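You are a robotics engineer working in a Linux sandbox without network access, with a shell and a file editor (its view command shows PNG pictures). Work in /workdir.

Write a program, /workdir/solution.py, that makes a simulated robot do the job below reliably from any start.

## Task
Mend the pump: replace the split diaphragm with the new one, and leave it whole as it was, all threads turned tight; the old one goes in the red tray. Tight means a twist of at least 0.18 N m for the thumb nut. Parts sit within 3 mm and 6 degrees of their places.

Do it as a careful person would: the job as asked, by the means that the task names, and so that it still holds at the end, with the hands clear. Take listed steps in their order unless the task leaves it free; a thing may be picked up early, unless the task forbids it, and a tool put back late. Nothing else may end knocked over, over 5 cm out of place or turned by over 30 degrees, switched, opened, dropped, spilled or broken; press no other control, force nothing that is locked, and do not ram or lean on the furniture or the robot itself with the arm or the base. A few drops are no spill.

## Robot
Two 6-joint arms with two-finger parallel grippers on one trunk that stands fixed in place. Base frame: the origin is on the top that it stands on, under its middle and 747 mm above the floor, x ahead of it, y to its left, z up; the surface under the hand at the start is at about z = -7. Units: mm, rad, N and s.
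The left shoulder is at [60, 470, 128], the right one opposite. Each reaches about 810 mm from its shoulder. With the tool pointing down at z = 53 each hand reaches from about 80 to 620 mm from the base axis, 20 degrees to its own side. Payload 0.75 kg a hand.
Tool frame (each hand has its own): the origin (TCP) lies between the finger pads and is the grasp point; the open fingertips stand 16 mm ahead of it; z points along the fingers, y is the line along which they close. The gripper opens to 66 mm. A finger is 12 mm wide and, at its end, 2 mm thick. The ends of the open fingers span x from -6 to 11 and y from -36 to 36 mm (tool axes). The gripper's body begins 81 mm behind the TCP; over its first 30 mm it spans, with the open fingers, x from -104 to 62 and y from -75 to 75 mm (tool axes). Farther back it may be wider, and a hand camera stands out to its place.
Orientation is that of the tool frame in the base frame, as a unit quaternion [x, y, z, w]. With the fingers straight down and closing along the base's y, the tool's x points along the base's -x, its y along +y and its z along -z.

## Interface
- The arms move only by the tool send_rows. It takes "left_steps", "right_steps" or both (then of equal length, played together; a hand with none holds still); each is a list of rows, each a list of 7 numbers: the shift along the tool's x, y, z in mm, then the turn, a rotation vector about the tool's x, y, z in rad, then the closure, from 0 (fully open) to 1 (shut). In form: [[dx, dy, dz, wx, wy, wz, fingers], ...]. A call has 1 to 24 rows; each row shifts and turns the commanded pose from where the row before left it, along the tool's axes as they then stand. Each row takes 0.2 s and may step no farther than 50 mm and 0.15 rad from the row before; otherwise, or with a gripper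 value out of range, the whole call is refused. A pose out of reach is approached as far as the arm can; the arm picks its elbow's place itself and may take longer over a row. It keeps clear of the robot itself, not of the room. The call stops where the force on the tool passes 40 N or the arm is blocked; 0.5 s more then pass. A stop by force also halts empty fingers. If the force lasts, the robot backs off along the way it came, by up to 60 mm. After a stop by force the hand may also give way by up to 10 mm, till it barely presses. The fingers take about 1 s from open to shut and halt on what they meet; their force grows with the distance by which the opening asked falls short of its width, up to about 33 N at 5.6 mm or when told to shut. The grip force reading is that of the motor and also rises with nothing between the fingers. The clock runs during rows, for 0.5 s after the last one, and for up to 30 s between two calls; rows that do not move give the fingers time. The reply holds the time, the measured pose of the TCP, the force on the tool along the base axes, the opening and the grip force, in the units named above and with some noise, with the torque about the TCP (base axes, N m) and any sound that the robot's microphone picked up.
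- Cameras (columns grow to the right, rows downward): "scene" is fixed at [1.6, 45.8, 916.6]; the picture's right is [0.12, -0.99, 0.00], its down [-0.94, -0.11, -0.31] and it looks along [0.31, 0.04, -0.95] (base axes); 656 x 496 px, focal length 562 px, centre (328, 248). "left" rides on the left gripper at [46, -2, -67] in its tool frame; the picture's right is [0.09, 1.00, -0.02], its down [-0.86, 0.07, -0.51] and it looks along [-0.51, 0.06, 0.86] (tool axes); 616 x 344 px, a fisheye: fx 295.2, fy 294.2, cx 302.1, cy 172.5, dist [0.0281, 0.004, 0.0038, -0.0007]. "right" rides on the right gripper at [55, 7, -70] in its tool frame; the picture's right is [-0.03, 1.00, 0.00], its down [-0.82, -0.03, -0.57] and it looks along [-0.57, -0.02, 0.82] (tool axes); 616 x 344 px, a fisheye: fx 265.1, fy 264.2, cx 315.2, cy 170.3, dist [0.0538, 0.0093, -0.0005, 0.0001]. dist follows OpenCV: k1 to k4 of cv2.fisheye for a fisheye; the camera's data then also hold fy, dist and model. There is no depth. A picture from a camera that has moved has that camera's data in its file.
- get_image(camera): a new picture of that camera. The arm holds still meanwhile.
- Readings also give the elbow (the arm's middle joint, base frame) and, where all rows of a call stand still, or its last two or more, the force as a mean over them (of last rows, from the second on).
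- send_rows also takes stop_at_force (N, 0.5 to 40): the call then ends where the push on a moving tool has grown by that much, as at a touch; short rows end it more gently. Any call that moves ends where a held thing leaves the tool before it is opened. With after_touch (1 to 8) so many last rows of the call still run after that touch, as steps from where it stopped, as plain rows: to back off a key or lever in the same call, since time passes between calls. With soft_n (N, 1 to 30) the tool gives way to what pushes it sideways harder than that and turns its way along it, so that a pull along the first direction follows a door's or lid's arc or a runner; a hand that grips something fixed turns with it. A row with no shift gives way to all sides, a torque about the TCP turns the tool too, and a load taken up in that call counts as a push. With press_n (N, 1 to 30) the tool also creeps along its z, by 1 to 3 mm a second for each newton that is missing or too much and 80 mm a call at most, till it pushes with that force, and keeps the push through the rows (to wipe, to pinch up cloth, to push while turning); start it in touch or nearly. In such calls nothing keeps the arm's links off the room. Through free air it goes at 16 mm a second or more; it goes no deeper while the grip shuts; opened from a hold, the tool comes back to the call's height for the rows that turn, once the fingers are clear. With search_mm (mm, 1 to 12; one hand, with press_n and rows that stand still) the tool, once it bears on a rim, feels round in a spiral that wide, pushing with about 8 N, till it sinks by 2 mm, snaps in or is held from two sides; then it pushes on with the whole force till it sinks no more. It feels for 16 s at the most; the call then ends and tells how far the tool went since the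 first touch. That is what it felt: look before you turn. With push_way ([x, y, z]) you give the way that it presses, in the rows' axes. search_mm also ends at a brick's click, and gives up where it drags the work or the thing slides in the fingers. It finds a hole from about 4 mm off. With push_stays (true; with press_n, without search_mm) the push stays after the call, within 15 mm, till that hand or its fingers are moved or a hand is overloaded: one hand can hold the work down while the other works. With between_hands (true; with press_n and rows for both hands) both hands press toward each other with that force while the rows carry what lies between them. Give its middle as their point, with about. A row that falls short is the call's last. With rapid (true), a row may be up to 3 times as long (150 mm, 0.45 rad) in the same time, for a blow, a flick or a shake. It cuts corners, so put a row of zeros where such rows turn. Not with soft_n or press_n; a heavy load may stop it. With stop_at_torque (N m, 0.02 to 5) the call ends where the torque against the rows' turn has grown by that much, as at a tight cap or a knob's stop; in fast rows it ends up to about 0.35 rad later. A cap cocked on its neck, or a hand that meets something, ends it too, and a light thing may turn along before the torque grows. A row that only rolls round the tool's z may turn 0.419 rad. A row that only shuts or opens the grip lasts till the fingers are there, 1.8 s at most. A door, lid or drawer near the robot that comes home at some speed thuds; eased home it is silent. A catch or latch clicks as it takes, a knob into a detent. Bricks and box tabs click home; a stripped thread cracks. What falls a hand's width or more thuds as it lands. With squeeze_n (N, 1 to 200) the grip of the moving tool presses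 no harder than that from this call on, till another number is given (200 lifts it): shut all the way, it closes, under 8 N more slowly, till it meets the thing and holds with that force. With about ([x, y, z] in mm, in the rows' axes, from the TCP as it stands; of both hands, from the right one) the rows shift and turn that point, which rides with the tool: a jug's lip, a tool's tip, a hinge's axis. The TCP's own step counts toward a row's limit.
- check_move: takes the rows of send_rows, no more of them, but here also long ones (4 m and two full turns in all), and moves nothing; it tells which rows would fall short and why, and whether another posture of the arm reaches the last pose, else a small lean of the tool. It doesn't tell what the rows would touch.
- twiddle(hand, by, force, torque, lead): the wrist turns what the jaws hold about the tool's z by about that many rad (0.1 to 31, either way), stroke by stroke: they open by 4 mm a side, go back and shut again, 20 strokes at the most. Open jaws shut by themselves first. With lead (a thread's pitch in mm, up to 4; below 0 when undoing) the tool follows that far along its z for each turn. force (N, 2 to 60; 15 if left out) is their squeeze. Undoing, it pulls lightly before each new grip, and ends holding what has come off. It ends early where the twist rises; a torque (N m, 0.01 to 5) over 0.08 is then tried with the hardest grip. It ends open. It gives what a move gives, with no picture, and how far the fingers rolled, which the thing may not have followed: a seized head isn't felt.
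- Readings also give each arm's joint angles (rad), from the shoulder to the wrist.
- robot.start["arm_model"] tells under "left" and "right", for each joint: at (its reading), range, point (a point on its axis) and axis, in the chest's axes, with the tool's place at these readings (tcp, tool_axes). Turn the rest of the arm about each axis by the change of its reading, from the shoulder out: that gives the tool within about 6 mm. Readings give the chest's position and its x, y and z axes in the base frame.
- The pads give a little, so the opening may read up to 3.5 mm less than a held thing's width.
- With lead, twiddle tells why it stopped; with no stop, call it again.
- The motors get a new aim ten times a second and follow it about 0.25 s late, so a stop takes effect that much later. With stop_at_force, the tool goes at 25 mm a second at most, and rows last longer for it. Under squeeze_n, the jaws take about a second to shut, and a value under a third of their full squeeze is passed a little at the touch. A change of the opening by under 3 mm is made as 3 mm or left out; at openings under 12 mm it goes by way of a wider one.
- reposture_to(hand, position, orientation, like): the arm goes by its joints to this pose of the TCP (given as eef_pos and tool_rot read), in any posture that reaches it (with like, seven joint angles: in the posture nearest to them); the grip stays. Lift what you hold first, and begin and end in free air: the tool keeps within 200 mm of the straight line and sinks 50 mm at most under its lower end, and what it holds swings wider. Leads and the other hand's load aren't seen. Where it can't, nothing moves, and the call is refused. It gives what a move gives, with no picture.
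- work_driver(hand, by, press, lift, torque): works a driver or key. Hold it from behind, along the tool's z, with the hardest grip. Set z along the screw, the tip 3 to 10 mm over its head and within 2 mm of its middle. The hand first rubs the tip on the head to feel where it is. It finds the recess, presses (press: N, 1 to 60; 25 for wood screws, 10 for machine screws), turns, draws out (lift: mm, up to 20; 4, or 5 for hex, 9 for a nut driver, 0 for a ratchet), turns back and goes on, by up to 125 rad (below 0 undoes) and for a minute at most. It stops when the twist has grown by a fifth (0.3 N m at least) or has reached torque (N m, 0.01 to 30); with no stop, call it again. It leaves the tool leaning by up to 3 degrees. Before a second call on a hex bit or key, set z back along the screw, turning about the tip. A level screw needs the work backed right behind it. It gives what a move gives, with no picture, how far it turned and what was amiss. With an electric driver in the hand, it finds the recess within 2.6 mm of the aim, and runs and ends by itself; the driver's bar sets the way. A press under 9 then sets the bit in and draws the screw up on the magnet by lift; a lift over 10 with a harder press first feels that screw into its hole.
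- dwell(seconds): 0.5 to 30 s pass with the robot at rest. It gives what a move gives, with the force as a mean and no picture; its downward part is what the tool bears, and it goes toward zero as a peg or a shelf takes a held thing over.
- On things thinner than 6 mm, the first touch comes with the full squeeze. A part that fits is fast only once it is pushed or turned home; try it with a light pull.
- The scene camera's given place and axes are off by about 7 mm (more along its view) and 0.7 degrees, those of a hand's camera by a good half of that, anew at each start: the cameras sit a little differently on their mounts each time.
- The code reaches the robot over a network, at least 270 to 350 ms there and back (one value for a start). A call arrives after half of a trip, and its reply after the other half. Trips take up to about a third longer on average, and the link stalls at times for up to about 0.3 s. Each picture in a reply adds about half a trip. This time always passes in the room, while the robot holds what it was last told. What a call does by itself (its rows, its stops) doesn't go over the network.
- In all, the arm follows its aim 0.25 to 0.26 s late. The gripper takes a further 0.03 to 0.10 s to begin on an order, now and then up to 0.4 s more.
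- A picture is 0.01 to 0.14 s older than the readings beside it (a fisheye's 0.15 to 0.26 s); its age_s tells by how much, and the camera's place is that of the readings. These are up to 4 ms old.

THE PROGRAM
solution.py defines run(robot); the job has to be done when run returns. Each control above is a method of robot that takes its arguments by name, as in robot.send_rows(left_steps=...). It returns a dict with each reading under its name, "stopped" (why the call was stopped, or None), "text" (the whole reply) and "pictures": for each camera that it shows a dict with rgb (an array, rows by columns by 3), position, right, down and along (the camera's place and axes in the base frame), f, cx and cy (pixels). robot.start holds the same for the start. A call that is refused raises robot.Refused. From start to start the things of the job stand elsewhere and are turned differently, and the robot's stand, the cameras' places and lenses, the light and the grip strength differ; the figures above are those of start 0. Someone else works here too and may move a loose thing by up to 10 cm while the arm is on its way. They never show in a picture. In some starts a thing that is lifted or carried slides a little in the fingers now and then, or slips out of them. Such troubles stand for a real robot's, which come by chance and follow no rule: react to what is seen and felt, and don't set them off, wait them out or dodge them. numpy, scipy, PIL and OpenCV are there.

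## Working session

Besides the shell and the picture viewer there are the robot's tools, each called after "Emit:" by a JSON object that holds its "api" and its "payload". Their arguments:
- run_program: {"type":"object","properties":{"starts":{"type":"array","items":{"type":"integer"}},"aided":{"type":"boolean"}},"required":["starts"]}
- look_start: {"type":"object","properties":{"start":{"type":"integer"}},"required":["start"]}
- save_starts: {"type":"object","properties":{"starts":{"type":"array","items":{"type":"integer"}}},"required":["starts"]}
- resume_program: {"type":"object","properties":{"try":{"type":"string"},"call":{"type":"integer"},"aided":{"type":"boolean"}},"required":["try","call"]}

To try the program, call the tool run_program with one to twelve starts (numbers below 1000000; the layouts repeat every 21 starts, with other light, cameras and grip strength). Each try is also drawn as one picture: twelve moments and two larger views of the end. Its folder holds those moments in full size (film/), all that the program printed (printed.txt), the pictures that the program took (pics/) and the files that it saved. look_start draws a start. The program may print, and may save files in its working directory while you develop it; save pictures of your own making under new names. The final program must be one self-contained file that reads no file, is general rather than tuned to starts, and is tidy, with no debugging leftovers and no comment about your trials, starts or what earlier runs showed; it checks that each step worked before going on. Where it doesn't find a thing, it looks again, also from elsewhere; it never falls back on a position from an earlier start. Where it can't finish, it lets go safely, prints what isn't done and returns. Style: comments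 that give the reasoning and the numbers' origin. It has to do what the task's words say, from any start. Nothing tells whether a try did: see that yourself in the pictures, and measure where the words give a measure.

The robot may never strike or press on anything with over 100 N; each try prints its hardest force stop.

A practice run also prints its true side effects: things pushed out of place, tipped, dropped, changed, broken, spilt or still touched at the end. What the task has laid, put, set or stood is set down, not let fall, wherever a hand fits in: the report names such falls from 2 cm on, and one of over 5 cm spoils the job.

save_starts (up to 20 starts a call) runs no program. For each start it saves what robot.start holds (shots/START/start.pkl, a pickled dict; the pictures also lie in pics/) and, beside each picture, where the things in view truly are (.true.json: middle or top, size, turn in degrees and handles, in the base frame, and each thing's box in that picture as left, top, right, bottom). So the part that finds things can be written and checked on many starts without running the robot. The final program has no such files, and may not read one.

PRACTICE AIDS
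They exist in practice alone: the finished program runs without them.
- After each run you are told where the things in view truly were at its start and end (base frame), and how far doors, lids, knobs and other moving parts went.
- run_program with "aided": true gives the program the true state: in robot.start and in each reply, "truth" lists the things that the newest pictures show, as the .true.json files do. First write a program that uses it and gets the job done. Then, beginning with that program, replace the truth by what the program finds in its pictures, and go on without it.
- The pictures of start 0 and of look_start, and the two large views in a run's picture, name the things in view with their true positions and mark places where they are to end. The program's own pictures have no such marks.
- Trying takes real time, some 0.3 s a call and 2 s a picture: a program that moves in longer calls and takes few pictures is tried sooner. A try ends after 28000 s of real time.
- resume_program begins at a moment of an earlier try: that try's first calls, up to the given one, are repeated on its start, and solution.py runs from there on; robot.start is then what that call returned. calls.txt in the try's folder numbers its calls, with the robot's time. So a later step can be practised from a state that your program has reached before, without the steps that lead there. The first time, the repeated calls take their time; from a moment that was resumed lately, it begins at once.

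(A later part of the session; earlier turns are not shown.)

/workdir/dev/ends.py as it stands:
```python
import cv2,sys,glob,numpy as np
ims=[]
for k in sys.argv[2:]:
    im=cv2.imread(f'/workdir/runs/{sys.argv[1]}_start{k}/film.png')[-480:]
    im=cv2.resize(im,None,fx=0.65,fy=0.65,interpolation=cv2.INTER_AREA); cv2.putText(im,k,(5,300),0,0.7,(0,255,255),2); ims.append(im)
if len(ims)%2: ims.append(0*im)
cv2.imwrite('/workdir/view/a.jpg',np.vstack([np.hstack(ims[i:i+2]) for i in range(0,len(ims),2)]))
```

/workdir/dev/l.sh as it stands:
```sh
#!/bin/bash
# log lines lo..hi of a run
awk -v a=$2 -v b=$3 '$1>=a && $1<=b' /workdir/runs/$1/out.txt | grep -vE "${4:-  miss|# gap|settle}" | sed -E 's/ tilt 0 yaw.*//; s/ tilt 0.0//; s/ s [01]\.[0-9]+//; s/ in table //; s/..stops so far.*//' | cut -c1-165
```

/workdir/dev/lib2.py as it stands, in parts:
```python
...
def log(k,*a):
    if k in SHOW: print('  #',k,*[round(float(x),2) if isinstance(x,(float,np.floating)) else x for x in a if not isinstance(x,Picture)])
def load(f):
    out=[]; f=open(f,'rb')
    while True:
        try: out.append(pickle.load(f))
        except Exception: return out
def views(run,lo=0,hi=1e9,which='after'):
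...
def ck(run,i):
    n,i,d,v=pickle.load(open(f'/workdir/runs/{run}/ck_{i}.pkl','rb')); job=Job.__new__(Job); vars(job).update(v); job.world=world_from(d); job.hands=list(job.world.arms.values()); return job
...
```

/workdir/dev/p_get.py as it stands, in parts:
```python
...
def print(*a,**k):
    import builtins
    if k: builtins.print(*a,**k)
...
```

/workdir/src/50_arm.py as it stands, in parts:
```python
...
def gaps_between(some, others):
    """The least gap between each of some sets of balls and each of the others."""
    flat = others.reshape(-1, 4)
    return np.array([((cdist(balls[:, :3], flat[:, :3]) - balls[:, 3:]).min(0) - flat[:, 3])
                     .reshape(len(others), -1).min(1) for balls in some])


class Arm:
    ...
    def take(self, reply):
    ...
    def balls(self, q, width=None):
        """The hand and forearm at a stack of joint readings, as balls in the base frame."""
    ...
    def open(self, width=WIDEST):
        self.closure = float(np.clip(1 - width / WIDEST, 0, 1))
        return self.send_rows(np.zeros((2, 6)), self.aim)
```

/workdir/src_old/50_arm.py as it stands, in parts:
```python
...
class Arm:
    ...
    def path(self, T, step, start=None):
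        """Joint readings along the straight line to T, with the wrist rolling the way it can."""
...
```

```bash
cd /workdir && cp -r src bak/src_074 && bash dev/l.sh 074_start728 214 240; echo; bash dev/l.sh 074_start731 455 466; echo; bash dev/l.sh 074_start732 196 250 | grep -v "see cover"; python3 dev/ends.py 074 716 729 732
```

```text
214 493.5s r press<back_off 5 [159.7 145.4  74.7] F [0.1 6.5 1.3] Mz -0.1 w 0.0   
215 494.8s r open<back_off 2 [160.3 145.9  76.4] F [-0.8 -0.4 -0.4] Mz 0.0 w 6.0   
216 497.3s r move<back_off 8 [133.5 127.2 129.2] F [ 0.  17.4  1.2] Mz -0.11 w 6.0   
218 501.5s l go<set_down 12 [222.5  29.3 111.3] F [-2.4 10.  -2.7] Mz -0.06 w 24.2   
219    see far nut 1.00 |u| 0.2 at [222.7  29.2  92.1] yaw -75.3 tilt 0.9 in left [ 0.   0.1 19. ] 
219 # place [224.   30.   -2.2] 0.0
220 504.6s l move<set_down 12 [224.5  29.4  49.4] F [ 0.  -0.1  3.4] Mz 0.04 w 24.2   ['left hand out of reach, approached as far as the arm can: row 8 (row 8: the a
221 506.5s l sink<touch_down 5 [222.4  36.2  48.8] F [-2.1  6.1 -1.2] Mz -0.01 w 24.2   
222 507.9s l sink<touch_down 5 [219.7  42.8  46.5] F [-3.  10.3 -0.3] Mz -0.06 w 24.2   ['left hand out of reach, approached as far as the arm can: row 3 (row 3: the
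223 509.4s l sink<touch_down 5 [217.6  49.   47.3] F [-2.6  5.4  0.3] Mz -0.02 w 24.2   ['left hand out of reach, approached as far as the arm can: row 3 (row 3: the
223 # FAILED the far nut does not come down on the table
224 510.5s r move<back_off 8 [133.5 127.1 129. ] F [ 0.1 15.1  1.8] Mz -0.12 w 6.0   ['right hand out of reach, approached as far as the arm can: row 1 (row 1: the a
225 # FAILED the right hand finds no clear way
226 513.7s r move<back_off 8 [134.6 135.4 134.3] F [ 0.7 -0.9 -2.8] Mz 0.09 w 6.0   ['right hand out of reach, approached as far as the arm can: row 4 (row 4: the ar
227 # FAILED the right hand finds no clear way
228 517.0s r move<back_off 8 [134.4 146.6 132.2] F [ 0.7 13.6 -2. ] Mz 0.08 w 6.0   ['right hand out of reach, approached as far as the arm can: row 4 (row 4: the ar
230 523.8s l go<set_down 24 [274.8 295.8  50.4] F [ 5.1 -5.8 -1.4] Mz 0.08 w 24.2   
231 525.3s l go<set_down 3 [259.5 311.9  45.2] F [ 5.  -5.6 -2.9] Mz -0.02 w 24.2   
232    see far nut 0.98 |u| 0.1 at [259.3 312.   26.3] yaw -44.9 tilt 0.8 in left [ 0.   0.1 19. ] 
232 # place [260.  312.   -2.2] 0.06
233 527.8s l move<set_down 5 [259.4 311.9  21.9] F [0.  0.6 2.5] Mz 0.01 w 23.9   
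234 529.7s l sink<touch_down 5 [258.5 313.   17.4] F [-2.1  2.3  6.7] Mz -0.01 w 23.9   
235 531.6s l sink<touch_down 5 [258.4 312.9  17.2] F [-3.7  3.1 14.8] Mz 0.02 w 23.9   
235 # ground 0.41
236 533.5s l press<set_down 5 [258.5 313.   17.3] F [-1.4  1.1  9.8] Mz 0.05 w 23.9   
237 534.9s l open<set_down 2 [258.7 312.8  17.3] F [-0.3  0.5  1.2] Mz -0.05 w 41.1   
238 537.2s l move<back_off 7 [259.4 311.7  60.4] F [ 4.6 -4.6 -3.1] Mz 0.03 w 41.1   
239    see far nut 0.92 |u| 0.4 at [258.5 312.9  -2.1] yaw -45.1 
240 543.5s r go<rest 24 [ 345.3 -233.7  199.5] F [5.9 6.3 1.9] Mz 0.12 w 6.0   

455 969.8s l go<reach_for 24 [344.8 135.5 121.8] F [-7.4  8.8 -2.3] Mz -0.06 w 66.0   
456 971.5s l go<reach_for 4 [353.2 146.6 122.6] F [-5.1  5.  -1.8] Mz 0.04 w 66.0   
457    see cover 1.00 |u| 0.7 at [354.5 150.9  -1.5] yaw -89.6 
458 974.3s l move<reach_for 7 [356.7 148.2  75.5] F [-4.1  3.8  0.3] Mz 0.04 w 66.0   
459    see cover 1.00 |u| 1.5 at [354.6 150.9  -1.5] yaw -89.6 
460 977.0s l move<reach_for 7 [360.2 146.9  65.7] F [ 1.7 -0.6 24.7] Mz -0.08 w 66.0   
461 # FAILED the left hand has run into something or lost its grip
462 981.7s l move<back_off 8 [355.1 147.6 124.5] F [ 0.5 -0.5 -4.2] Mz -0.01 w 66.0   
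463 983.4s l go<views 4 [354.7 149.8 145.5] F [-6.5  8.1 -4.4] Mz -0.07 w 66.0   
464    see cover 0.68 |u| 4.6 at [354.6 150.6  -1.4] yaw -89.5 
464    see cover 1.00 |u| 1.4 at [350.  149.   -1.7] yaw -89.2 
465 985.2s l open<bring 2 [354.8 149.9 145.5] F [-6.   7.7 -3.4] Mz -0.04 w 66.0   
466 987.5s l go<views 7 [198.1  92.  112.8] F [  4.4 -10.    0.2] Mz 0.04 w 66.0   

196    see far nut 0.95 |u| 0.8 at [279.4  -8.8  66.2] yaw -73.5 in pump [68.  -0.  67.6] 
197 # spin 44.0 5.5 6.55
198 500.5s r open<pinch 2 [279.3  -9.6  85.7] F [-4.7 -9.  -0.5] Mz 0.01 w 25.0 hold 18.2  
199 506.1s r roll<turn 23 [278.9  -9.5  86. ] F [-3.9 -9.3 -0.2] Mz -0.03 w 25.0 hold 18.3  
200 508.0s r open<strokes 2 [278.6  -9.3  85.8] F [-1.7 -3.4 -0.9] Mz -0.01 w 42.1 hold 18.2  
201 511.7s r roll<strokes 14 [278.9  -8.9  86.5] F [1.1 1.2 3.1] Mz 0.0 w 42.1 hold 18.3  
202    see far nut 0.92 |u| 0.7 at [279.7  -9.   66.3] yaw -73.4 in pump [68.  -0.  67.7] 
202 # spin 49.5 5.5 6.71
203 513.9s r open<pinch 2 [278.9  -8.8  86.5] F [0.6 1.2 4.4] Mz 0.03 w 25.4 hold 18.6  
204 515.2s r roll<turn 2 [278.8  -8.6  86.5] F [-0.9 -3.4  3.1] Mz 0.01 w 25.4 hold 17.5  
205 517.7s r move<lift 8 [278.5  -8.  101.1] F [2.5 6.2 2.7] Mz -0.01 w 0.0 hold 1.8 stopped in row 7 (right hand): the held thing left the tool; the commanded pose 
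205 # FAILED the right hand has run into something or lost its grip
206 519.1s l open<back_off 2 [260.1 131.6  71.9] F [-1.2  0.2  2.4] Mz -0.07 w 5.9   
207 521.5s l move<back_off 8 [271.9 174.1 113.1] F [ 1.1 -1.3 -3.8] Mz -0.1 w 5.9   
208 523.0s r open<back_off 2 [278.   -7.8 101.1] F [1.  3.4 0.2] Mz 0.02 w 5.9   
209 525.4s r move<back_off 8 [277.   -8.  165.2] F [-1.7 -2.7 -3.9] Mz 0.02 w 5.9   
210 529.3s l go<rest 15 [259.8 579.7 230.1] F [ 3.4  0.9 -1.3] Mz 0.02 w 5.9   
211 531.4s r open<looks_at 2 [277.1  -7.7 165.1] F [ 1.4  5.7 -0.1] Mz 0.0 w 65.9   
212 533.0s r go<views 4 [271.6  -3.1 180.6] F [ -6.4 -14.3  -5.6] Mz -0.02 w 65.9   
214 536.8s r go<views 12 [250.4 -24.4 163.2] F [ 3.7 10.3  2.3] Mz -0.1 w 65.9   
216 540.8s r go<views 13 [271.4 -19.7 177.2] F [ -4.6 -10.4  -4.1] Mz 0.01 w 65.9   
217    see far nut 0.88 |u| 0.4 at [279.   -8.8  66.4] yaw -73.6 in pump [68.  -0.  67.8] 
217    see far nut 0.93 |u| 1.8 at [279.1  -9.5  65.7] yaw -73.5 in pump [68.  -0.  67.1] 
217    see far nut 0.91 |u| 2.0 at [279.2  -9.1  65.8] yaw -73.5 in pump [67.9 -0.  67.4] 
217    see far nut 0.91 |u| 2.6 at [279.3  -9.7  64.1] yaw -73.4 tilt 0.6 in pump [68.6 -0.1 65.7] 
217    see far nut 0.97 |u| 0.9 at [279.2  -9.5  64.9] yaw -73.4 tilt 1.1 in pump [68.4 -0.1 66.5] 
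217    see far nut 0.91 |u| 1.5 at [279.3  -9.3  65.3] yaw -73.4 tilt 1.3 in pump [68.3 -0.  66.9] 
217    see far nut 0.91 |u| 0.6 at [279.2  -9.   66.1] yaw -73.4 tilt 0.7 in pump [68.  -0.  67.6] 
217    see far nut 0.97 |u| 1.0 at [279.3  -9.4  65.2] yaw -73.4 tilt 1.0 in pump [68.3 -0.  66.8] 
217    see far nut 0.91 |u| 1.1 at [279.3  -9.3  65.5] yaw -73.4 tilt 1.2 in pump [68.3  0.  67.1] 
217    see far nut 0.87 |u| 1.7 at [279.   -8.4  67.7] yaw -73.4 tilt 0.8 in pump [67.4 -0.  69.2] 
217    see far nut 0.97 |u| 2.4 at [279.2  -9.2  65.5] yaw -73.4 tilt 0.7 in pump [68.2 -0.  67.1] 
217    see far nut 0.89 |u| 0.6 at [279.3  -9.2  65.6] yaw -73.4 tilt 1.0 in pump [68.2 -0.  67.2] 
217 # on pins far nut 0.93 [68.3 -0.  66.9]
217 # team far nut right 63.49 26.78 5.76 0.0 0.8 [-59.6  12.8  65. ]
217 # team far nut right 63.49 26.78 5.76 0.0 0.8 [-59.6  12.8  65. ]
218 549.8s r go<rest 20 [ 261.5 -581.9  218.8] F [ 6.8 -2.5  1.7] Mz 0.0 w 65.9   
219 551.0s l open<reach_for 2 [259.7 579.8 230. ] F [4.9 1.6 0.1] Mz 0.03 w 0.0   
220 554.7s l go<reach_for 14 [295.2 173.6 116.7] F [-5.5  4.  -1. ] Mz -0.01 w 0.0   
221    see far nut nan |u| 0.0 at [279.3  -9.3  65.3] yaw -73.4 tilt 1.3 in pump [68.3 -0.  66.9] 
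222 557.2s l move<reach_for 6 [273.8 146.   86.4] F [2.2 0.  1.9] Mz -0.16 w 0.0   
223    see far nut nan |u| 0.0 at [279.4  -9.4  65.3] yaw -73.5 tilt 1.3 in pump [68.3 -0.  67. ] 
224 559.8s l move<reach_for 6 [263.1 132.4  71.9] F [0.2 0.9 2.4] Mz -0.13 w 0.0   
225 561.7s l move<hold_for 5 [263.4 129.8  71.2] F [-4.6  2.6  6.3] Mz 0.11 w 0.0   
226 563.5s l press<hold_for 5 [265.6 128.1  71.1] F [ 1.9 -1.5 20.1] Mz -0.27 w 0.0   
227 565.1s r open<reach_for 2 [ 261.3 -581.9  218.5] F [ 5.7 -3.2  3. ] Mz -0.01 w 42.9 hold 21.7  
228 570.9s r go<reach_for 24 [319.  -97.9 161.4] F [ -6.  -11.1  -3.7] Mz -0.05 w 42.9 hold 20.5  
229 573.3s r go<reach_for 8 [279.   -8.7 147.7] F [ -5.3 -12.4  -4.8] Mz 0.0 w 42.9 hold 20.7  
230    see far nut 0.93 |u| 0.7 at [279.4  -9.4  65.4] yaw -73.6 tilt 0.9 in pump [68.2 -0.  67.1] 
231 575.9s r move<reach_for 6 [277.3  -9.5 100.4] F [ 1.8  2.9 -1.7] Mz -0.04 w 42.9 hold 20.4  
232    see far nut 0.91 |u| 1.1 at [279.4  -9.4  65.7] yaw -73.5 tilt 0.8 in pump [68.1 -0.  67.3] 
233 578.3s r move<reach_for 5 [278.8 -10.6  83.6] F [-2.2 -1.4  0.6] Mz 0.0 w 42.9 hold 21.1  
236 584.5s r open<strokes 2 [279.7  -9.7  84.7] F [1.4 2.3 1.7] Mz -0.02 w 42.9 hold 21.9  
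237 587.1s r roll<strokes 9 [279.5  -9.7  84.6] F [1.8 0.1 1.6] Mz -0.04 w 42.9 hold 21.0  
238    see far nut 0.91 |u| 0.5 at [279.5  -9.2  65.8] yaw -73.5 in pump [68.   0.1 67.3] 
238 # spin 0.0 5.5 6.45
239 589.3s r open<pinch 2 [279.4  -9.7  84.6] F [-1.8 -3.3  0.3] Mz -0.02 w 25.4 hold 20.6  
240 590.5s r roll<turn 23 [279.4  -9.8  84.6] F [ 0.  -0.3  0.2] Mz 0.08 w 25.4 hold 2.3 stopped in row 2 (right hand): the torque grew by the amount asked; the comm
241 592.4s l press<turn 5 [268.4 126.3  71.5] F [ 5.5 -2.3 18.9] Mz -0.17 w 0.0   
242 594.8s r move<lift 8 [274.6  -8.   93.8] F [ -4.4  -4.  -17.6] Mz 0.04 w 25.0 hold 21.7  
243    see far nut 1.00 |u| 1.5 at [274.6  -6.3  75.2] yaw -90.8 tilt 1.1 in right [ 1.4 -0.1 18.7] 
244 597.5s r move<lift 6 [279.3 -11.8  85.1] F [2.9 4.  9.5] Mz -0.02 w 25.0 hold 15.8  
244 # FAILED the far nut does not come up with the fingers
245 599.3s r open<free_hands 2 [280.2 -10.1  85. ] F [3.4 6.  1.7] Mz -0.02 w 41.0 hold 17.4  
246 601.8s r move<back_off 8 [280.  -10.5 149.9] F [ 2.6  5.  -0.9] Mz 0.0 w 41.0 hold 17.2  
247 603.6s l press<back_off 5 [267.9 126.1  71.8] F [ 1.5 -0.1  1.7] Mz -0.1 w 0.0   
248 605.0s l open<back_off 2 [267.9 126.1  71.9] F [ 1.8 -1.1  0.1] Mz 0.01 w 5.9   
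249 607.5s l move<back_off 8 [292.7 161.9 113.6] F [ 1.1 -0.1 -3.8] Mz -0.06 w 5.9   
250 611.4s l go<rest 15 [259.9 580.5 226.9] F [4.4 1.9 1. ] Mz 0.02 w 5.9   
```

View /workdir/view/a.jpg

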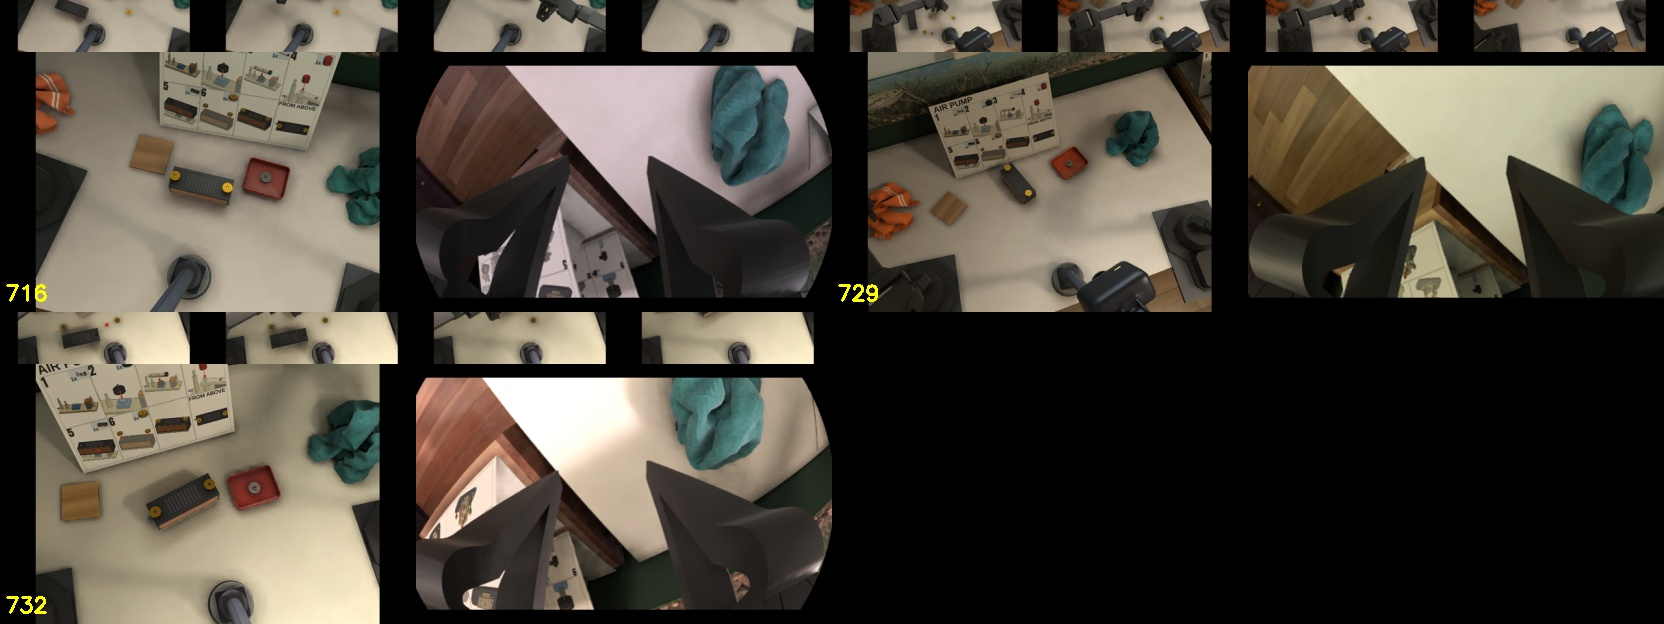

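```bash
cd /workdir && grep -E "^(220|224) [0-9]" runs/074_start728/out.txt | cut -c80-420; grep -E "^(456|458|460|461) " runs/074_start731/out.txt | cut -c1-230; bash dev/l.sh 074_start732 262 300 | grep -E "turn|lift|spin"; sed -n 24,124p src/60_hand.py; sed -n 267,320p src/60_hand.py; sed -n 327,343p src/70_job.py
```

```text
24.2   ['left hand out of reach, approached as far as the arm can: row 8 (row 8: the arm would meet the other arm; short by 9.0 mm and 0.0 rad)']
6.0   ['right hand out of reach, approached as far as the arm can: row 1 (row 1: the arm would meet the other arm; short by 35.0 mm and 0.035 rad)']
456 971.5s l go<reach_for 4 [353.2 146.6 122.6] F [-5.1  5.  -1.8] Mz 0.04 w 66.0   
456       miss [-1.3 -1.9  3.8] dq [ 3.5 -6.3 -3.6  3.4  2.8  2.6] bias [ -6.8   0.7 -13.1  33.1   0.5 -16.5] q [0.84, 0.33, 1.49, -0.03, 1.34, -0.72]
458 974.3s l move<reach_for 7 [356.7 148.2  75.5] F [-4.1  3.8  0.3] Mz 0.04 w 66.0   
458       miss [ 2.1 -0.3  4.7] dq [-4.8 -5.3 -8.5  3.8  6.6 -2.4] bias [ -4.    3.9  -8.   29.9  -3.4 -15.1] q [0.83, 0.38, 1.57, -0.03, 1.21, -0.73]
460 977.0s l move<reach_for 7 [360.2 146.9  65.7] F [ 1.7 -0.6 24.7] Mz -0.08 w 66.0   
460       miss [ 5.6 -1.5 16.8] dq [ -5.6 -29.6 -13.4  -3.4   8.   -0.4] bias [  0.4  22.6   0.   31.9  -8.2 -14.9] q [0.83, 0.38, 1.6, -0.03, 1.15, -0.72]
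460 # gap [ -6.    1.9 -16.8]
461 979.3s l home_in<settle 8 [356.6 146.5  65.1] F [-0.7 -0.8  0.8] Mz 0.01 w 66.0  stopped in row 8 (left hand): the force on the tool passed its limit at 44 N (the readings are from after the stop); the commanded pose is now th
461 # FAILED the left hand has run into something or lost its grip
278 # spin 0.0 5.5 7.16
280 680.5s r roll<turn 23 [280.2  -9.9  86.1] F [-0.5 -2.3  0.9] Mz 0.01 w 25.0 hold 19.3  
283 # spin 5.5 5.5 7.33
285 695.7s r roll<turn 23 [280.9  -9.8  86. ] F [2.4 3.2 2.3] Mz 0.02 w 25.4 hold 18.5  
288 # spin 11.0 5.5 7.25
290 709.0s r roll<turn 23 [280.4 -10.   85.9] F [1.4 2.3 2.3] Mz -0.03 w 25.0 hold 19.1  
293 # spin 16.5 5.5 7.24
295 717.9s r roll<turn 2 [279.4  -9.3  86.1] F [1.5 5.6 6.4] Mz -0.02 w 25.4 hold 18.9  
296 720.3s r move<lift 8 [279.3  -9.4  99.9] F [ 2.6  7.5 -1.4] Mz -0.02 w 25.4 hold 20.2  
    mishaps = ()                   # the joint readings at which the present step has gone wrong

    def rim(self):
        """Points all over the load, in the tool frame."""
        return carry(inv(self.pose), np.vstack([self.world.points(name)[::7] for name in self.world.on(self.side)]))

    def clearance(self, q, ignore=()):
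        """The room round the hand and its load at each of a stack of joint readings."""
        balls = self.balls(q)
        if self.load:
            rim = carry(self.true_chain(q)[0], self.rim())
            balls = np.hstack([balls, np.pad(rim, ((0, 0), (0, 0), (0, 1)))])
        return np.minimum(self.world.room(balls, ignore), gaps_between(balls, self.other.balls(self.other.q))[:, 0])

    def free_roll(self, way):
        """How far the wrist can roll one way over the pump, within its range and clear of the rest."""
        angles = np.arange(0.1, 6.4, 0.1)
        q = self.q + way * angles[:, None] * self.rolling
        room = self.clearance(q, self.world.all_of("pump"))
        least = np.where(angles < 1, min(MARGIN / 2, room[0] - 1), MARGIN - 2)     # it may start in a narrow place
        free = (way * q @ self.rolling < self.limits[5, 1] - 0.25) & (room > least)
        return angles[free.argmin()] - 0.1

    def went_wrong_at(self, q):
        """Which of a stack of postures are like one that has failed in this step; another may do better."""
        return np.any([abs(q - failed).max(1) < 0.3 for failed in self.mishaps], axis=0)

    def room_to_work(self, poses, width, ignore):
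        """For each working pose: its joints, its balls, and the room there and on the way in and out."""
        q, ok = self.solve(poses, planning=True)
        ok &= self.solve(at(z=20) @ poses, q, planning=True)[1]
        balls, room = self.balls(q, width), np.full(len(q), -np.inf)
        if ok.any():
            fingers, body = (swept(some, poses[ok], (15, 30, 50), (15, 30))
                             for some in np.split(balls[ok], [2 * len(FINGER_BALLS)], axis=1))
            # The fingers work close to things, and what lies just under their tips is no obstacle.
            room[ok] = np.minimum(self.world.room(fingers + [0, 0, 5, 0], ignore), self.world.room(body) - 8)
        return q, balls, np.where(self.went_wrong_at(q), np.minimum(room, 2.2), room)

    def rate(self, poses, width, ignore):
        """How good each working pose is: enough room, upright, the wrist not rolled far."""
        q, _, room = self.room_to_work(poses, width, ignore)
        merit = np.minimum(room, 5) - 0.3 * q[:, 5] ** 2 - 40 * (1 + poses[:, 2, 2])
        return np.where(room > 1, merit, -np.inf)

    def within_reach(self, T):
        """T, with the tips swung outward as far as it takes for the arm to reach it."""
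        axis = rot([0, 0, self.bearing(T[:3, 3])]) @ [0, -1, 0]
        poses = np.array([frame(rot(lean * axis) @ T[:3, :3], T[:3, 3]) for lean in np.arange(0, 0.9, 0.08)])
        return poses[self.solve(poses)[1].argmax()]

    def drawn_back(self, T, distance):
        """T drawn back along the fingers; with something behind the hand, only as far as was planned for."""
        back = self.within_reach(T @ at(z=-distance))
        room = self.world.room(self.balls(self.solve(back)[0]), self.world.all_of("pump"))[0]
        return back if distance <= 50 or room > MARGIN else self.drawn_back(T, 50)

    def go(self, T, polite=False):
        """Travels to T, no higher than need be, so that a load that slips has not far to fall."""
        ends = self.pose, T
        here, there = self.clearance(np.array([self.q, self.joints_for(T)]))
        enough = min(MARGIN, here, max(there, 4)) - 1.5
        top = max(end[2, 3] for end in ends)
        detours = [[]] + [[at(z=top + rise - end[2, 3]) @ end for end in ends if top + rise > end[2, 3]]
                          for rise in (0, 20, 45, 80)]
        # Near the other hand there is no room to turn, so it may have to step aside first.
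        asides = [at(x, y, rise) for rise in (30, 110) for x, y in circle(130, 8)]
        detours += [[aside @ end for end in some] for aside in asides for some in (ends[:1], ends[1:], ends)]
        for via in detours:
            via = [self.within_reach(stop) for stop in via] + [T]
            q, ok = self.solve(via)
            if ok.all() and self.clearance(q).min() > enough:
                path = self.route(via, 25 if self.load else 40)
                if self.clearance(np.linspace([self.q] + path[:-1], path, 4)[1:].reshape(-1, 6)).min() > enough:
                    return self.play(path)
        if polite or self.other.pressing or self.other.is_resting:
            self.mishaps += (self.joints_for(T),)
            raise Failed(f"the {self.side} hand finds no clear way")
        self.other.go(self.other.resting, polite=True)
        return self.go(T, polite=True)

    @property
    def resting(self):
        """Off to the side and high up, where the arm hides nothing from the scene camera."""
        side = np.sign(self.pivots[0, 1])
        return frame(pointing(0.5 * side), [260, 580 * side, 230])

    @property
    def is_resting(self):
        return np.linalg.norm((self.pose - self.resting)[:3, 3]) < 40

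    def rest(self):
        if not self.is_resting:
            self.go(self.resting)

    def fold_away(self):
        """To rest while nothing is known of the room: in toward the shoulder first, then round."""
        goal = self.joints_for(self.resting)
        folded = np.r_[self.q[0], goal[1:]]
        self.play([*np.linspace(self.q, folded, 7)[1:], *np.linspace(folded, goal, 13)[1:]])

    def choose_place(self, places):
        """The first of some places that has room for the load and for the hand, if any has."""
        name, grip = self.load, self.grip(self.load)
        # What was picked up lying over is turned as far as the hand can lean, and tips the rest of the way.
        lean, axis = np.pi - tilt_of(grip), unit(np.cross([0, 0, 1], grip[2, :3]))
        tilts = sorted({max(lean - most, 0) for most in STEEPEST + np.arange(0, 0.5, 0.07)})
        for spot, tilt in ((spot, tilt) for spot in places for tilt in tilts):
            stance = self.world.resting(name, rot(tilt * axis))
            ways = [spot] if name == "pump" else turned(spot, PARTS[name].turns) @ stance
            poses = ways @ inv(grip)
            rating = self.rate(poses, self.opening_for(name), ())
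            gap = self.world.distance(carry(at(z=6) @ poses[0], self.rim()), self.world.on("table")).min()
            if rating.max() > -np.inf and gap > 4:
                return ways[rating.argmax()]
        return None

    def set_down(self, places, into=None):
        world, name, place, width = self.world, self.load, self.choose_place(places), self.opening_for(self.load)
        if place is None:
            raise Failed(f"there is no room to set the {name} down")
        # It stays high until the place has been seen, for someone may have put a thing there.
        height = np.clip((world.pose(name) - place)[2, 3], 30, STUD_TOP + MARGIN)
        self.go(self.within_reach(at(z=height) @ place @ inv(self.grip(name))))
        if into:
            self.watch(into)
        else:
            picture = self.look()
            self.check_load(picture)
            below = Plan(world, picture).cluttered()[0][np.linalg.norm(GROUND - place[:2, 3], axis=2) < 30]
            log("place", place[:3, 3], below.mean())  #DEV
            if below.mean() > 0.2:
                raise Failed(f"something lies where the {name} was to go")
        self.move(at(z=4) @ place @ inv(self.grip(name)), step=10)
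        if not self.touch_down((world.pose(name) - place)[2, 3]):
            raise Failed(f"the {name} does not come down on the table")
        log("ground", (world.pose(name) - place)[2, 3])  #DEV
        self.press(0)
        self.open(max(width, self.width + PLAY))
        world.lay(name, world.pose(name), 1.5)
        world.loosen(name, lift=4 * bool(into))
        self.back_off()
        if not world.see_whole(self.look(), name) > 0.7 or tilt_of(place) > 0.2:
            world.lost.add(name)
    def hold_for(self, name):
        """Holds the pump down, and puts the other hand's open fingers round a part."""
        self.make_room([(name, ())])
        worker, grasp, hold = self.team(name)
        holder = worker.other
        worker.rest()
        holder.reach_for("pump", at(z=5) @ hold, 0, within=2.2)
        holder.move(self.world.pose("pump") @ at(z=-1) @ hold, step=2, learn=0)
        holder.press(HOLD_DOWN)
        self.world.loosen("pump", shift=1.5, turn=0.015)
        worker.reach_for(name, grasp, worker.opening_for(name))
        return worker, grasp

    def end_hold(self, holder):
        holder.back_off(60)
        self.world.loosen("pump", shift=1.5, turn=0.015)
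```

```bash
cd /workdir && sed -n 197,330p src/50_arm.py; sed -n 241,250p src/40_world.py
```

```text
    def send_rows(self, rows, aim, **options):
        """Plays rows. A stop that was not asked for, or the loss of the load, fails the step."""
        for i in range(0, len(rows), 24):
            steps = {self.side + "_steps": [np.r_[row, self.closure].round(6).tolist() for row in rows[i:i + 24]]}
            if self.other.pressing:                       # rows of zeros keep its push alive
                steps[self.other.side + "_steps"] = [[0.0] * 6 + [self.other.closure]] * len(rows[i:i + 24])
            reply = self.robot.send_rows(**steps, **options)
            self.heard += " ".join(line for line in reply["text"].splitlines() if "heard" in line)
            self.take(reply)
            self.other.take(reply)
            self.shake()
            log("call", self, dict(steps, **options), reply)  #DEV
            if reply["stopped"]:
                break
        self.aim = np.array(aim)
        for arm in (self, self.other):
            if "now the measured one" in reply["text"] or not arm.pressing and (
                    arm is not self or np.abs(arm.aim - arm.q).max() > 0.25):
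                arm.forget_aim()
        if self.load and self.closure == 1 and (self.width < EMPTY or "left the tool" in (reply["stopped"] or "")):
            name, T = self.load, self.world.pose(self.load)
            self.world.put(name, "table", at(*T[:2, 3], 0, heading(T)))
            raise Failed(f"the {name} slipped out of the fingers")
        if reply["stopped"] and not options:
            raise Failed(f"the {self.side} hand has run into something or lost its grip")
        return reply

    def press(self, force):
        """Bears down with the fingertips. The aims are set off joint by joint, by torque over
        stiffness; an aim that merely lay lower would push a leaning hand sideways as hard."""
        T, J = self.chain(self.q)
        lever = J[2] + np.cross(J[3:].T, TIP * T[:3, 2])[:, 2]
        give = -force * lever / 1000 / STIFFNESS
        self.edge = np.clip(give / 0.005, -1, 1)
        aim = self.q + give + self.lead(self.q, self.edge)
        self.pressing = True
        reply = self.send(np.linspace(self.aim, aim, 5)[[1, 2, 3, 4, 4]])
        self.pressing &= force > 0
        return reply

    def play(self, path, learn=0.6):
        """Takes the joints along a path, leading each by its friction, and learns from the miss."""
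        aims, first, last, edge = [], self.q, self.q, self.edge
        for q in path:
            edge = np.where(abs(q - last) > 0.0004, np.sign(q - last), edge)
            aims.append(q + self.lead(q, edge))
            last = q
        # Left at the edge of its band a joint creeps on, so the aims ease off at the end.
        self.edge = np.clip(edge, -0.5, 0.5)
        reply = self.send(aims + [aims[-1], last + self.lead(last, self.edge)])
        if learn:
            stuck = (abs(edge) == 1) & (abs(self.q - first) < 0.3 * abs(last - first))
            self.bias = self.bias + np.clip(learn * (last - self.q), -0.02, 0.02) + 0.001 * stuck * edge
        log("move", self, last)  #DEV
        return reply

    def route(self, poses, step):
        """Joint readings along a way through the poses that swings round the shoulder, close in."""
        path, first = [self.q], self.pose
        for T in poses:
            ends, goal = np.array([first, T])[:, :3, 3], self.joints_for(T)
            n = int(max(np.linalg.norm(ends[1] - ends[0]) / step, np.abs(goal - path[-1])[3:].max() / 0.13)) + 1
            radii = self.radius(ends)
            arc, radius, z = np.linspace(*np.c_[radii * self.bearing(ends), radii, ends[:, 2]], n + 1)[1:].T
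            bearing = arc / radius
            between = np.linspace(path[-1], goal, n + 1)[1:]
            stops = self.true_chain(between)[0]
            stops[:, :3, 3] = np.c_[self.pivots[0, :2] + radius[:, None] * np.c_[np.cos(bearing), np.sin(bearing)], z]
            exact, ok = self.solve(stops, between)
            path += [*np.where((ok & (abs(exact - between)[:, 5] < 1.5))[:, None], exact, between), goal]
            first = T
        return path[1:-1]                                 # each corner is there twice, so it isn't cut

    def move(self, *poses, step=25.0, **options):
        """A move through the poses; the end is right to within a millimetre or two."""
        return self.play(self.route(poses, step), **options)

    def downward(self, q):
        """The turn of the shoulder that lowers the tool by 1 mm."""
        return SHOULDER / -self.chain(q)[1][2, 1]

    def sink(self, depth):
        """Lowers the tool by the shoulder alone, so that no other joint jumps; returns how far it went."""
        height = self.pose[2, 3]
        self.play([self.q + part * depth * self.downward(self.q) for part in (0.3, 0.6, 1)], learn=0)
        return height - self.pose[2, 3]

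    def touch_down(self, gap):
        """Sinks until something bears the tool or its load; tells whether that was about `gap` lower."""
        stalls = 0
        while gap > -10 and stalls < 2:                   # far out, friction alone can stall the shoulder
            step = self.sink(np.clip(gap + 1, 4.5, 9) + 7 * stalls)
            gap, stalls = gap - step, stalls + (step < 2)
            if step < 2 and gap < 6:
                return True
        return False

    def is_at(self, goal, points, side):
        miss = np.subtract(*carry(self.chain(np.array([self.q, goal]))[0], points))
        log("gap", -miss.ravel())  #DEV
        return np.hypot(miss[:, 0], miss[:, 1]).max() < side and abs(miss[:, 2].mean()) < max(side, 1.3)

    def home_in(self, goal, points, side, tries):
        """Brings the joints to goal more finely than nudges can. A joint at rest breaks loose with a
        jump worth 2 mm, so all take the same run-up from above, until its end has been learnt."""
        T, J = self.chain(goal)
        J = J[:3] + np.cross(J[3:].T, T[:3, :3] @ points.mean(0)).T
        away = RUN_UP.copy()
        away[3:5] = np.linalg.solve(J[:2, 3:5], -J[:2] @ away)
        for _ in range(tries):
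            self.play([goal + part * away for part in (0.5, 1, 1, 0.65, 0.3, 0)], learn=0.4)
            if self.is_at(goal, points, side):
                break

    def settle(self, T, within):
        """Brings the fingertips to where they would be with the tool at T."""
        goal, tips = self.joints_for(T, self.q), np.array([[0, 0, TIP]])
        if not self.is_at(goal, tips, within):
            self.home_in(goal, tips, within, 3)
            if not self.is_at(goal, tips, 4.5):           # twice a free joint's jump
                raise Failed(f"something is in the way of the {self.side} hand")

    def roll(self, angle, speed=0.4, **options):
        """Turns the last joint alone; positive is anticlockwise seen from above."""
        n = int(abs(angle) / speed) + 1
        return self.send_rows([[0, 0, 0, 0, 0, -angle / n]] * n, self.aim + angle * self.rolling, **options)

    def open(self, width=WIDEST):
        self.closure = float(np.clip(1 - width / WIDEST, 0, 1))
        return self.send_rows(np.zeros((2, 6)), self.aim)


    def handle(self, name):
        """How a part is gripped as it lies now: its width there, and the fingertips' frame in its own."""
        part, side_up = PARTS[name], self.pose(name)[2, 1]
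        if "diaphragm" in name and self.is_overturned(name):     # it lies on its stem
            return 28.8 * self.size, at(z=1.2)
        if name == "lever" and abs(side_up) > 0.6:
            return 8.0 * self.size, frame(rot([-np.sign(side_up) * np.pi / 2, 0, 0]), [0, 0, 4]) @ at(z=-1.5)
        closed = name == "pump" and set(STUDS) <= set(self.on(name))      # then its cover can bear it
        return part.across * self.size, at(z=(part.tips + 33 * closed) * self.size)
```

```bash
cd /workdir && grep -c "meet the other arm" runs/06[4-7]_*/out.txt runs/07[34]_*/out.txt | grep -v ":0"; grep -n "^MARGIN\|^FOREARM\|^PLAY\|^BODY_BALLS" -A1 src/*.py | cut -c1-170; sed -n 161,206p src/70_job.py; cat > dev/t1.py <<'EOF'
exec(open('/workdir/dev/lib2.py').read())
run='074_start728'; w=views(run,219,219)[219].w; l,r=w.arms['left'],w.arms['right']
for n,kw,rp in load(f'/workdir/runs/{run}/log.pkl'):
    if n=='send_rows' and 216<=rp['n']<=230:
        l.take(rp); r.take(rp); A,B=l.balls(l.q)[0],r.balls(r.q)[0]
        D=cdist(A[:,:3],B[:,:3])-A[:,3:]-B[:,3]; i,j=np.unravel_index(D.argmin(),D.shape)
        print(rp['n'],D.min().round(1),i,j,len(A),A[i],B[j])
EOF
python3 dev/t1.py
```

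```text
runs/074_start728/out.txt:6
src/30_parts.py:84:BODY_BALLS = np.array([(x, y, -77, 19) for x in (-6, 14) for y in (-62, -38, -13, 13, 38, 62)]
src/30_parts.py-85-                      + [(-6, 0, -110, 36), (-52, 0, -122, 22), (-73, 0, -115, 30), (-96, 0, -108, 28),
--
src/30_parts.py:87:FOREARM = np.array([(back, 34) for back in range(43, 302, 43)])     # from the wrist to the elbow; radius
src/30_parts.py-88-WRIST = -1 - len(FOREARM)                                           # its place among an arm's balls
--
src/60_hand.py:4:MARGIN = 12.0                      # kept from everything on the way: moves end up to 5 mm off
src/60_hand.py-5-STEEPEST = 0.6                     # rad that the hand can always lean with its tips on the table
--
src/60_hand.py:7:PLAY = 16.0                        # how much wider than a part the fingers open
src/60_hand.py-8-
    def map_out(self, picture):
        for name in ("tray", "new diaphragm"):
            self.spot(picture, name)
        cluttered, seen = Plan(self.world, picture).cluttered()
        self.bare = seen & ~cluttered

    def free_places(self, name, need, cost, yaws):
        """Poses for a thing with `need` mm of bare table round its middle line, the cheapest first."""
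        world = self.world
        own = world.all_of(name) if name in world.on("table") else []
        points = np.pad(SPOTS.reshape(-1, 2), ((0, 0), (0, 1)), constant_values=world.table + 8)

        def distance(names):
            return world.distance(points, names).reshape(SPOTS.shape[:2])

        def cramped(free):
            free = free[::COARSE, ::COARSE] | (distance(own) < 15)
            return excess(need, COARSE * CELL * cv2.distanceTransform(free.astype(np.uint8), cv2.DIST_L2, 3))

        cost = (cost + 50 * excess(need, distance(set(world.on("table")) - set(own)))
                + 15 * cramped(self.bare) + 5 * cramped(~Plan(world, self.overview()).cluttered()[0])
                + 2 * excess(90, distance(["stand", "leaflet", "wall"])))  # these are tall, and the hand is wide
        # A long thing is as badly placed as the worst point along it.
        half = int(abs(PARTS[name].holes[0]) * 0.85 / COARSE / CELL)
        costs = np.zeros((len(yaws),) + cost.shape)
        for i, yaw in enumerate(yaws):
            line = np.zeros((2 * half + 1,) * 2, np.uint8)
            line[tuple(np.round(half + np.outer([np.cos(yaw), np.sin(yaw)], range(-half, half + 1))).astype(int))] = 1
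            costs[i] = cv2.dilate(cost, line)
        for _ in range(50):
            i, *cell = np.unravel_index(costs.argmin(), costs.shape)
            yield at(*SPOTS[tuple(cell)], world.table, yaws[i])
            costs[i, np.linalg.norm(SPOTS - SPOTS[tuple(cell)], axis=2) < 35] = np.inf

    def parking(self, name, hands):
        """Places near the pump but out of the way, and well within reach and view lest someone move the part."""
        need = PARTS[name].across / 2 + 35                # the open fingers reach out so far
        to_pump = cdist(SPOTS.reshape(-1, 2), carry(self.world.pose("pump"), np.outer([-50, 0, 50], [1, 0, 0]))[:, :2])
        to_pump = to_pump.min(1).reshape(SPOTS.shape[:2])
        cost = to_pump + 5 * excess(need + 85, to_pump) + 4 * excess(50, SPOTS[..., 0])
        for out in (hand.radius(SPOTS) for hand in hands):
            cost += 10 * excess(240, out) + 2 * excess(out, 470) + 10 * excess(out, 550) + 99 * excess(out, 630)
        return self.free_places(name, need, cost, [0] if PARTS[name].is_round else ALL_ROUND[:12])

    # ------------------------------------------------------------ choosing hands and grips

216 43.3 36 20 46 [224.76  60.3  209.29  28.  ] [148.24  99.42 217.41  15.  ]
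218 5.1 27 32 46 [158.21  28.12 187.71  19.  ] [119.11  46.21 185.69  19.  ]
220 32.1 40 20 46 [197.2  106.93 281.45  34.  ] [148.24  99.37 217.23  15.  ]
221 31.7 40 20 46 [197.44 106.25 280.85  34.  ] [148.24  99.37 217.23  15.  ]
222 30.1 40 20 46 [198.02 104.74 278.44  34.  ] [148.24  99.37 217.23  15.  ]
223 30.2 40 20 46 [198.01 104.92 278.63  34.  ] [148.24  99.37 217.23  15.  ]
224 30.2 40 20 46 [198.01 104.92 278.63  34.  ] [148.24  99.37 217.23  15.  ]
226 25.8 40 20 46 [198.01 104.92 278.63  34.  ] [149.92 104.42 221.31  15.  ]
228 28.5 40 20 46 [198.02 104.84 278.6   34.  ] [150.86 111.47 217.4   15.  ]
230 107.0 21 11 46 [236.11 247.05 127.42  19.  ] [144.22 155.79 126.27   3.5 ]
```

```bash
cd /workdir && cat > dev/t1.py <<'EOF'
exec(open('/workdir/dev/lib2.py').read())
import re
for d in sorted(glob.glob('/workdir/runs/07[34]_*')):
    run=os.path.basename(d); w=ck(run,4).world; txt=open(d+'/out.txt').read()
    ns={int(n) for n in re.findall(r'^(\d+) [\d.]+s . move<set_down',txt,re.M)}; l,r=w.arms['left'],w.arms['right']; o=[]
    for n,kw,rp in load(d+'/log.pkl'):
        if n=='send_rows' and rp['n'] in ns:
            l.take(rp); r.take(rp); o.append(int(gaps_between(l.balls(l.q),r.balls(r.q)).min()))
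    # cover approaches: sideways miss at 22 mm and at the end
    c=[]
    L=txt.split('\n')
    for i,a in enumerate(L):
        if 'move<reach_for' in a and ' w 6' in a and 'miss' in L[i+1] and float(a.split(' w ')[1].split()[0])>60:
            m=np.array(L[i+1].split('[')[1].split(']')[0].split(),float); c.append(round(float(np.hypot(*m[:2])),1))
    print(run[-3:],sorted(o)[:3],'| size',round(w.size,2),c)
EOF
python3 dev/t1.py; grep -n '"cover": Part\|"pump": Part' -A1 src/30_parts.py | cut -c1-200; sed -n 207,241p src/70_job.py
```

```text
714 [69, 99, 125] | size 0.94 [1.3, 0.6, 2.5, 0.9]
715 [27, 116, 333] | size 0.98 [2.0, 1.2, 3.0, 1.6, 1.7, 1.1, 3.3, 1.5]
716 [91, 110, 144] | size 0.99 [1.7, 0.4, 1.2, 2.1]
717 [28, 34, 146] | size 0.94 [1.4, 2.3, 1.2, 1.3]
718 [56, 126, 378] | size 1.06 [2.5, 2.0, 1.2, 1.0]
720 [74, 101, 117] | size 0.96 [0.8, 0.9, 1.6, 2.4]
721 [20, 152, 400] | size 0.95 [2.5, 1.1, 0.3, 0.6]
722 [49, 413, 454] | size 0.93 [0.7, 1.5, 1.5, 1.2, 0.9, 0.4, 0.7, 1.3]
723 [106, 148, 153] | size 1.07 [2.4, 0.5, 2.5, 0.9]
724 [79, 172, 498] | size 0.94 [1.9, 0.6, 1.0, 1.6]
725 [66, 69, 406] | size 1.01 [2.4, 1.0, 0.1, 1.4]
726 [79, 116, 125] | size 1.06 [2.1, 1.5, 1.9, 0.7, 2.2]
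715 [70, 105, 431] | size 0.98 [1.7, 0.9, 2.8, 1.6, 1.5, 1.1, 1.5, 1.4]
716 [101, 129, 191] | size 0.99 [1.8, 0.9, 2.2, 1.7]
727 [120, 124, 160] | size 0.98 [1.4, 1.5, 2.4, 1.0]
728 [32, 50, 112] | size 1.02 [1.3, 0.2, 0.6, 0.3]
729 [11, 104, 191] | size 0.92 [0.7, 1.0, 1.4, 0.5, 2.6, 0.7, 0.7, 1.2]
730 [45, 155, 390] | size 1.03 [0.9, 2.0, 2.6, 0.9]
731 [68, 118, 135] | size 1.04 [2.5, 0.8, 2.1, 5.8, 0.6, 0.9]
732 [33, 156, 367] | size 1.07 [0.9, 1.6, 1.3, 0.4]
733 [73, 89, 173] | size 1.0 [1.0, 2.5, 2.2, 1.2]
734 [158, 386, 483] | size 1.0 [0.9, 0.2, 1.1, 0.8]
735 [51, 128, 132] | size 0.94 [2.4, 0.9, 1.7, 1.3]
736 [109, 139, 402] | size 0.98 [1.1, 0.4, 1.0, 0.9, 1.8, 0.6, 0.8, 1.6]
66:         "cover": Part(COVER, (0, 0, DECK), STUD_TOP - 46.2, 58.0, 33.0, (0,), (-STUD_X, STUD_X)),
67:         "pump": Part(CHASSIS, (0, 0, 0), 0.0, 58.0, 4.0, (0,), (-STUD_X, STUD_X)),
68-         **{name: Part(NUT, (x, 0, ROOF), STUD_TOP, 25.0, 3.0, (0, 90, 180)) for name, x in STUDS.items()}}
    def grasps(self, name, leans=(0,)):
        """Tool poses in a part's frame, leaning about a point 4 mm up the pads. The tips' middle is
        2.5 mm off the tool's axis, about which a nut has to turn."""
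        middle = self.world.handle(name)[1] @ at(z=4)
        tips = at(0 if name in STUDS else -2.5, 0, 4 - TIP)
        return np.array([middle @ frame(pointing(yaw, lean), 0) @ tips
                         for yaw in PARTS[name].turns for lean in leans])

    def best_grasp(self, hand, name, goal=None):
        """The handiest grasp of a part, if there is any, that also serves where the part is to go."""
        if goal is not None and self.world.is_overturned(name):
            return None
        leans = [0] if name in STUDS else [0, 0.3, -0.3]
        if goal is None:
            leans = np.outer([1, -1], np.arange(0, tilt_of(self.world.pose(name)) + 0.8, 0.15)).ravel()
        grasps = self.grasps(name, leans)

        def rate(T):
            merit = hand.rate(T @ grasps, hand.opening_for(name), self.world.all_of(name))
            return np.where(abs((T @ grasps)[:, 2, 1]) < 0.15, merit, -np.inf).reshape(-1, len(leans))   # tips level

        rating = rate(self.world.pose(name)) - 60 * excess(np.abs(leans), STEEPEST)
        if goal is not None:
            rating += rate(goal).max(0) if PARTS[name].is_round else rate(goal)
        return grasps[rating.argmax()] if rating.max() > -np.inf else None

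    def pick(self, hand, name, goal=None):
        grasp = self.best_grasp(hand, name, goal)
        if grasp is None:
            raise Failed(f"the {hand.side} hand can't get at the {name}")
        hand.other.rest()
        hand.reach_for(name, grasp, hand.opening_for(name))
        hand.lift(name, hand.take_hold(name, grasp))

    def drag(self, name):
```

```bash
cd /workdir && python3 - <<'EOF'
import glob,numpy as np
Z=[]
for d in sorted(glob.glob('/workdir/runs/06[4-7]_*')+glob.glob('/workdir/runs/07[34]_*')):
    L=open(d+'/out.txt').read().split('\n')
    for i,a in enumerate(L[:-2]):
        if 'move<reach_for' in a and 'miss' in L[i+1] and '# gap' in L[i+2]:
            m=np.array(L[i+1].split('[')[1].split(']')[0].split(),float); Z.append((m[2],d[-12:],a.split()[0]))
Z.sort(); print(len(Z),[(float(a),b,c) for a,b,c in Z[-8:]], Z[0])
EOF
grep -n "parking(\|settle(" src/*.py | cut -c1-150; sed -n 241,268p src/70_job.py; sed -n 504,521p src/70_job.py
```

```text
1519 [(3.1, '064_start648', '293'), (3.2, '074_start733', '193'), (3.3, '065_start652', '555'), (3.3, '065_start659', '185'), (3.6, '066_start693', '902'), (3.7, '066_start695', '606'), (5.1, '073_start715', '496'), (16.8, '074_start731', '460')] (np.float64(-9.2), '066_start699', '700')
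src/50_arm.py:311:    def settle(self, T, within):
src/60_hand.py:179:        self.settle(target(0), within)
src/70_job.py:110:        plain = (picture for place in self.parking("cover", [hand])
src/70_job.py:195:    def parking(self, name, hands):
src/70_job.py:266:            helper.set_down(self.parking(name, {hand, helper}))
src/70_job.py:411:            hand.settle(world.pose(name) @ grasp, 1.6)
src/70_job.py:470:                hand.set_down(self.parking(name, {hand, self.fitter(name)}))
src/70_job.py:510:            hand.set_down(self.parking(name, self.hands))
src/70_job.py:694:                hand.set_down(self.parking(hand.load, [hand]))
    def drag(self, name):
        """Draws a part that the fingers can't get round toward open table, with their shut tips on its top."""
        world, T = self.world, self.world.pose(name)
        points = carry(T, Shape(MARKS[name][:1]).points() * world.size)
        top = np.r_[points.mean(0)[:2], points[:, 2].max()]
        ways = np.pad(circle(35, 24), ((0, 0), (0, 1)))
        way = ways[world.distance(T[:3, 3] + ways, set(world.on("table")) - {name}).argmax()]
        poses = np.array([frame(leaning(yaw, lean, roll), top) @ at(-3, 0, -TIP)
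                          for yaw in ALL_ROUND[::2] for lean in (0, 0.3, 0.6) for roll in ALL_ROUND[::3]])
        for hand in self.hands:
            rating = hand.rate(poses, 0, [name]) + hand.rate(at(*way) @ poses, 0, [name])
            if rating.max() > -np.inf:
                hand.other.rest()
                hand.reach_for(name, inv(T) @ at(z=5) @ poses[rating.argmax()], 0)
                hand.touch_down(5)
                hand.move(at(*way[:2], -4) @ hand.pose, step=2, learn=0)
                hand.back_off()
                return world.lost.add(name)
        raise Failed(f"no hand can get at the {name}")

    def park(self, name, hand):
        """Sets a loose part down afresh, within reach of a hand; tells whether it could be gripped."""
        helper = next((helper for helper in (hand, hand.other) if self.best_grasp(helper, name) is not None), None)
        if helper:
            self.pick(helper, name)
            helper.set_down(self.parking(name, {hand, helper}))
        return bool(helper)

    def throw_out(self, name):
        world = self.world
        self.find("tray")
        places = [world.pose("tray") @ at(x, y, 4) for x in (0, -18, 18) for y in (0, -10, 10)]
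        hand = next((hand for hand in self.hands if hand.load), None)
        if hand and hand.choose_place(places) is None:
            hand.set_down(self.parking(name, self.hands))
        if not (hand and hand.load):
            hand = self.nearest(places[0][:3, 3])
            self.fetch(hand, name, places[0])
        hand.other.rest()
        hand.set_down(places, "tray")
        self.find("tray")
        self.find_lost()
        if (abs(inv(world.pose("tray")) @ world.pose(name))[:2, 3] > (45, 35)).any():
            raise Failed(f"the {name} has missed the tray")

    def line_up(self, hand, name, yaw, offset):
```

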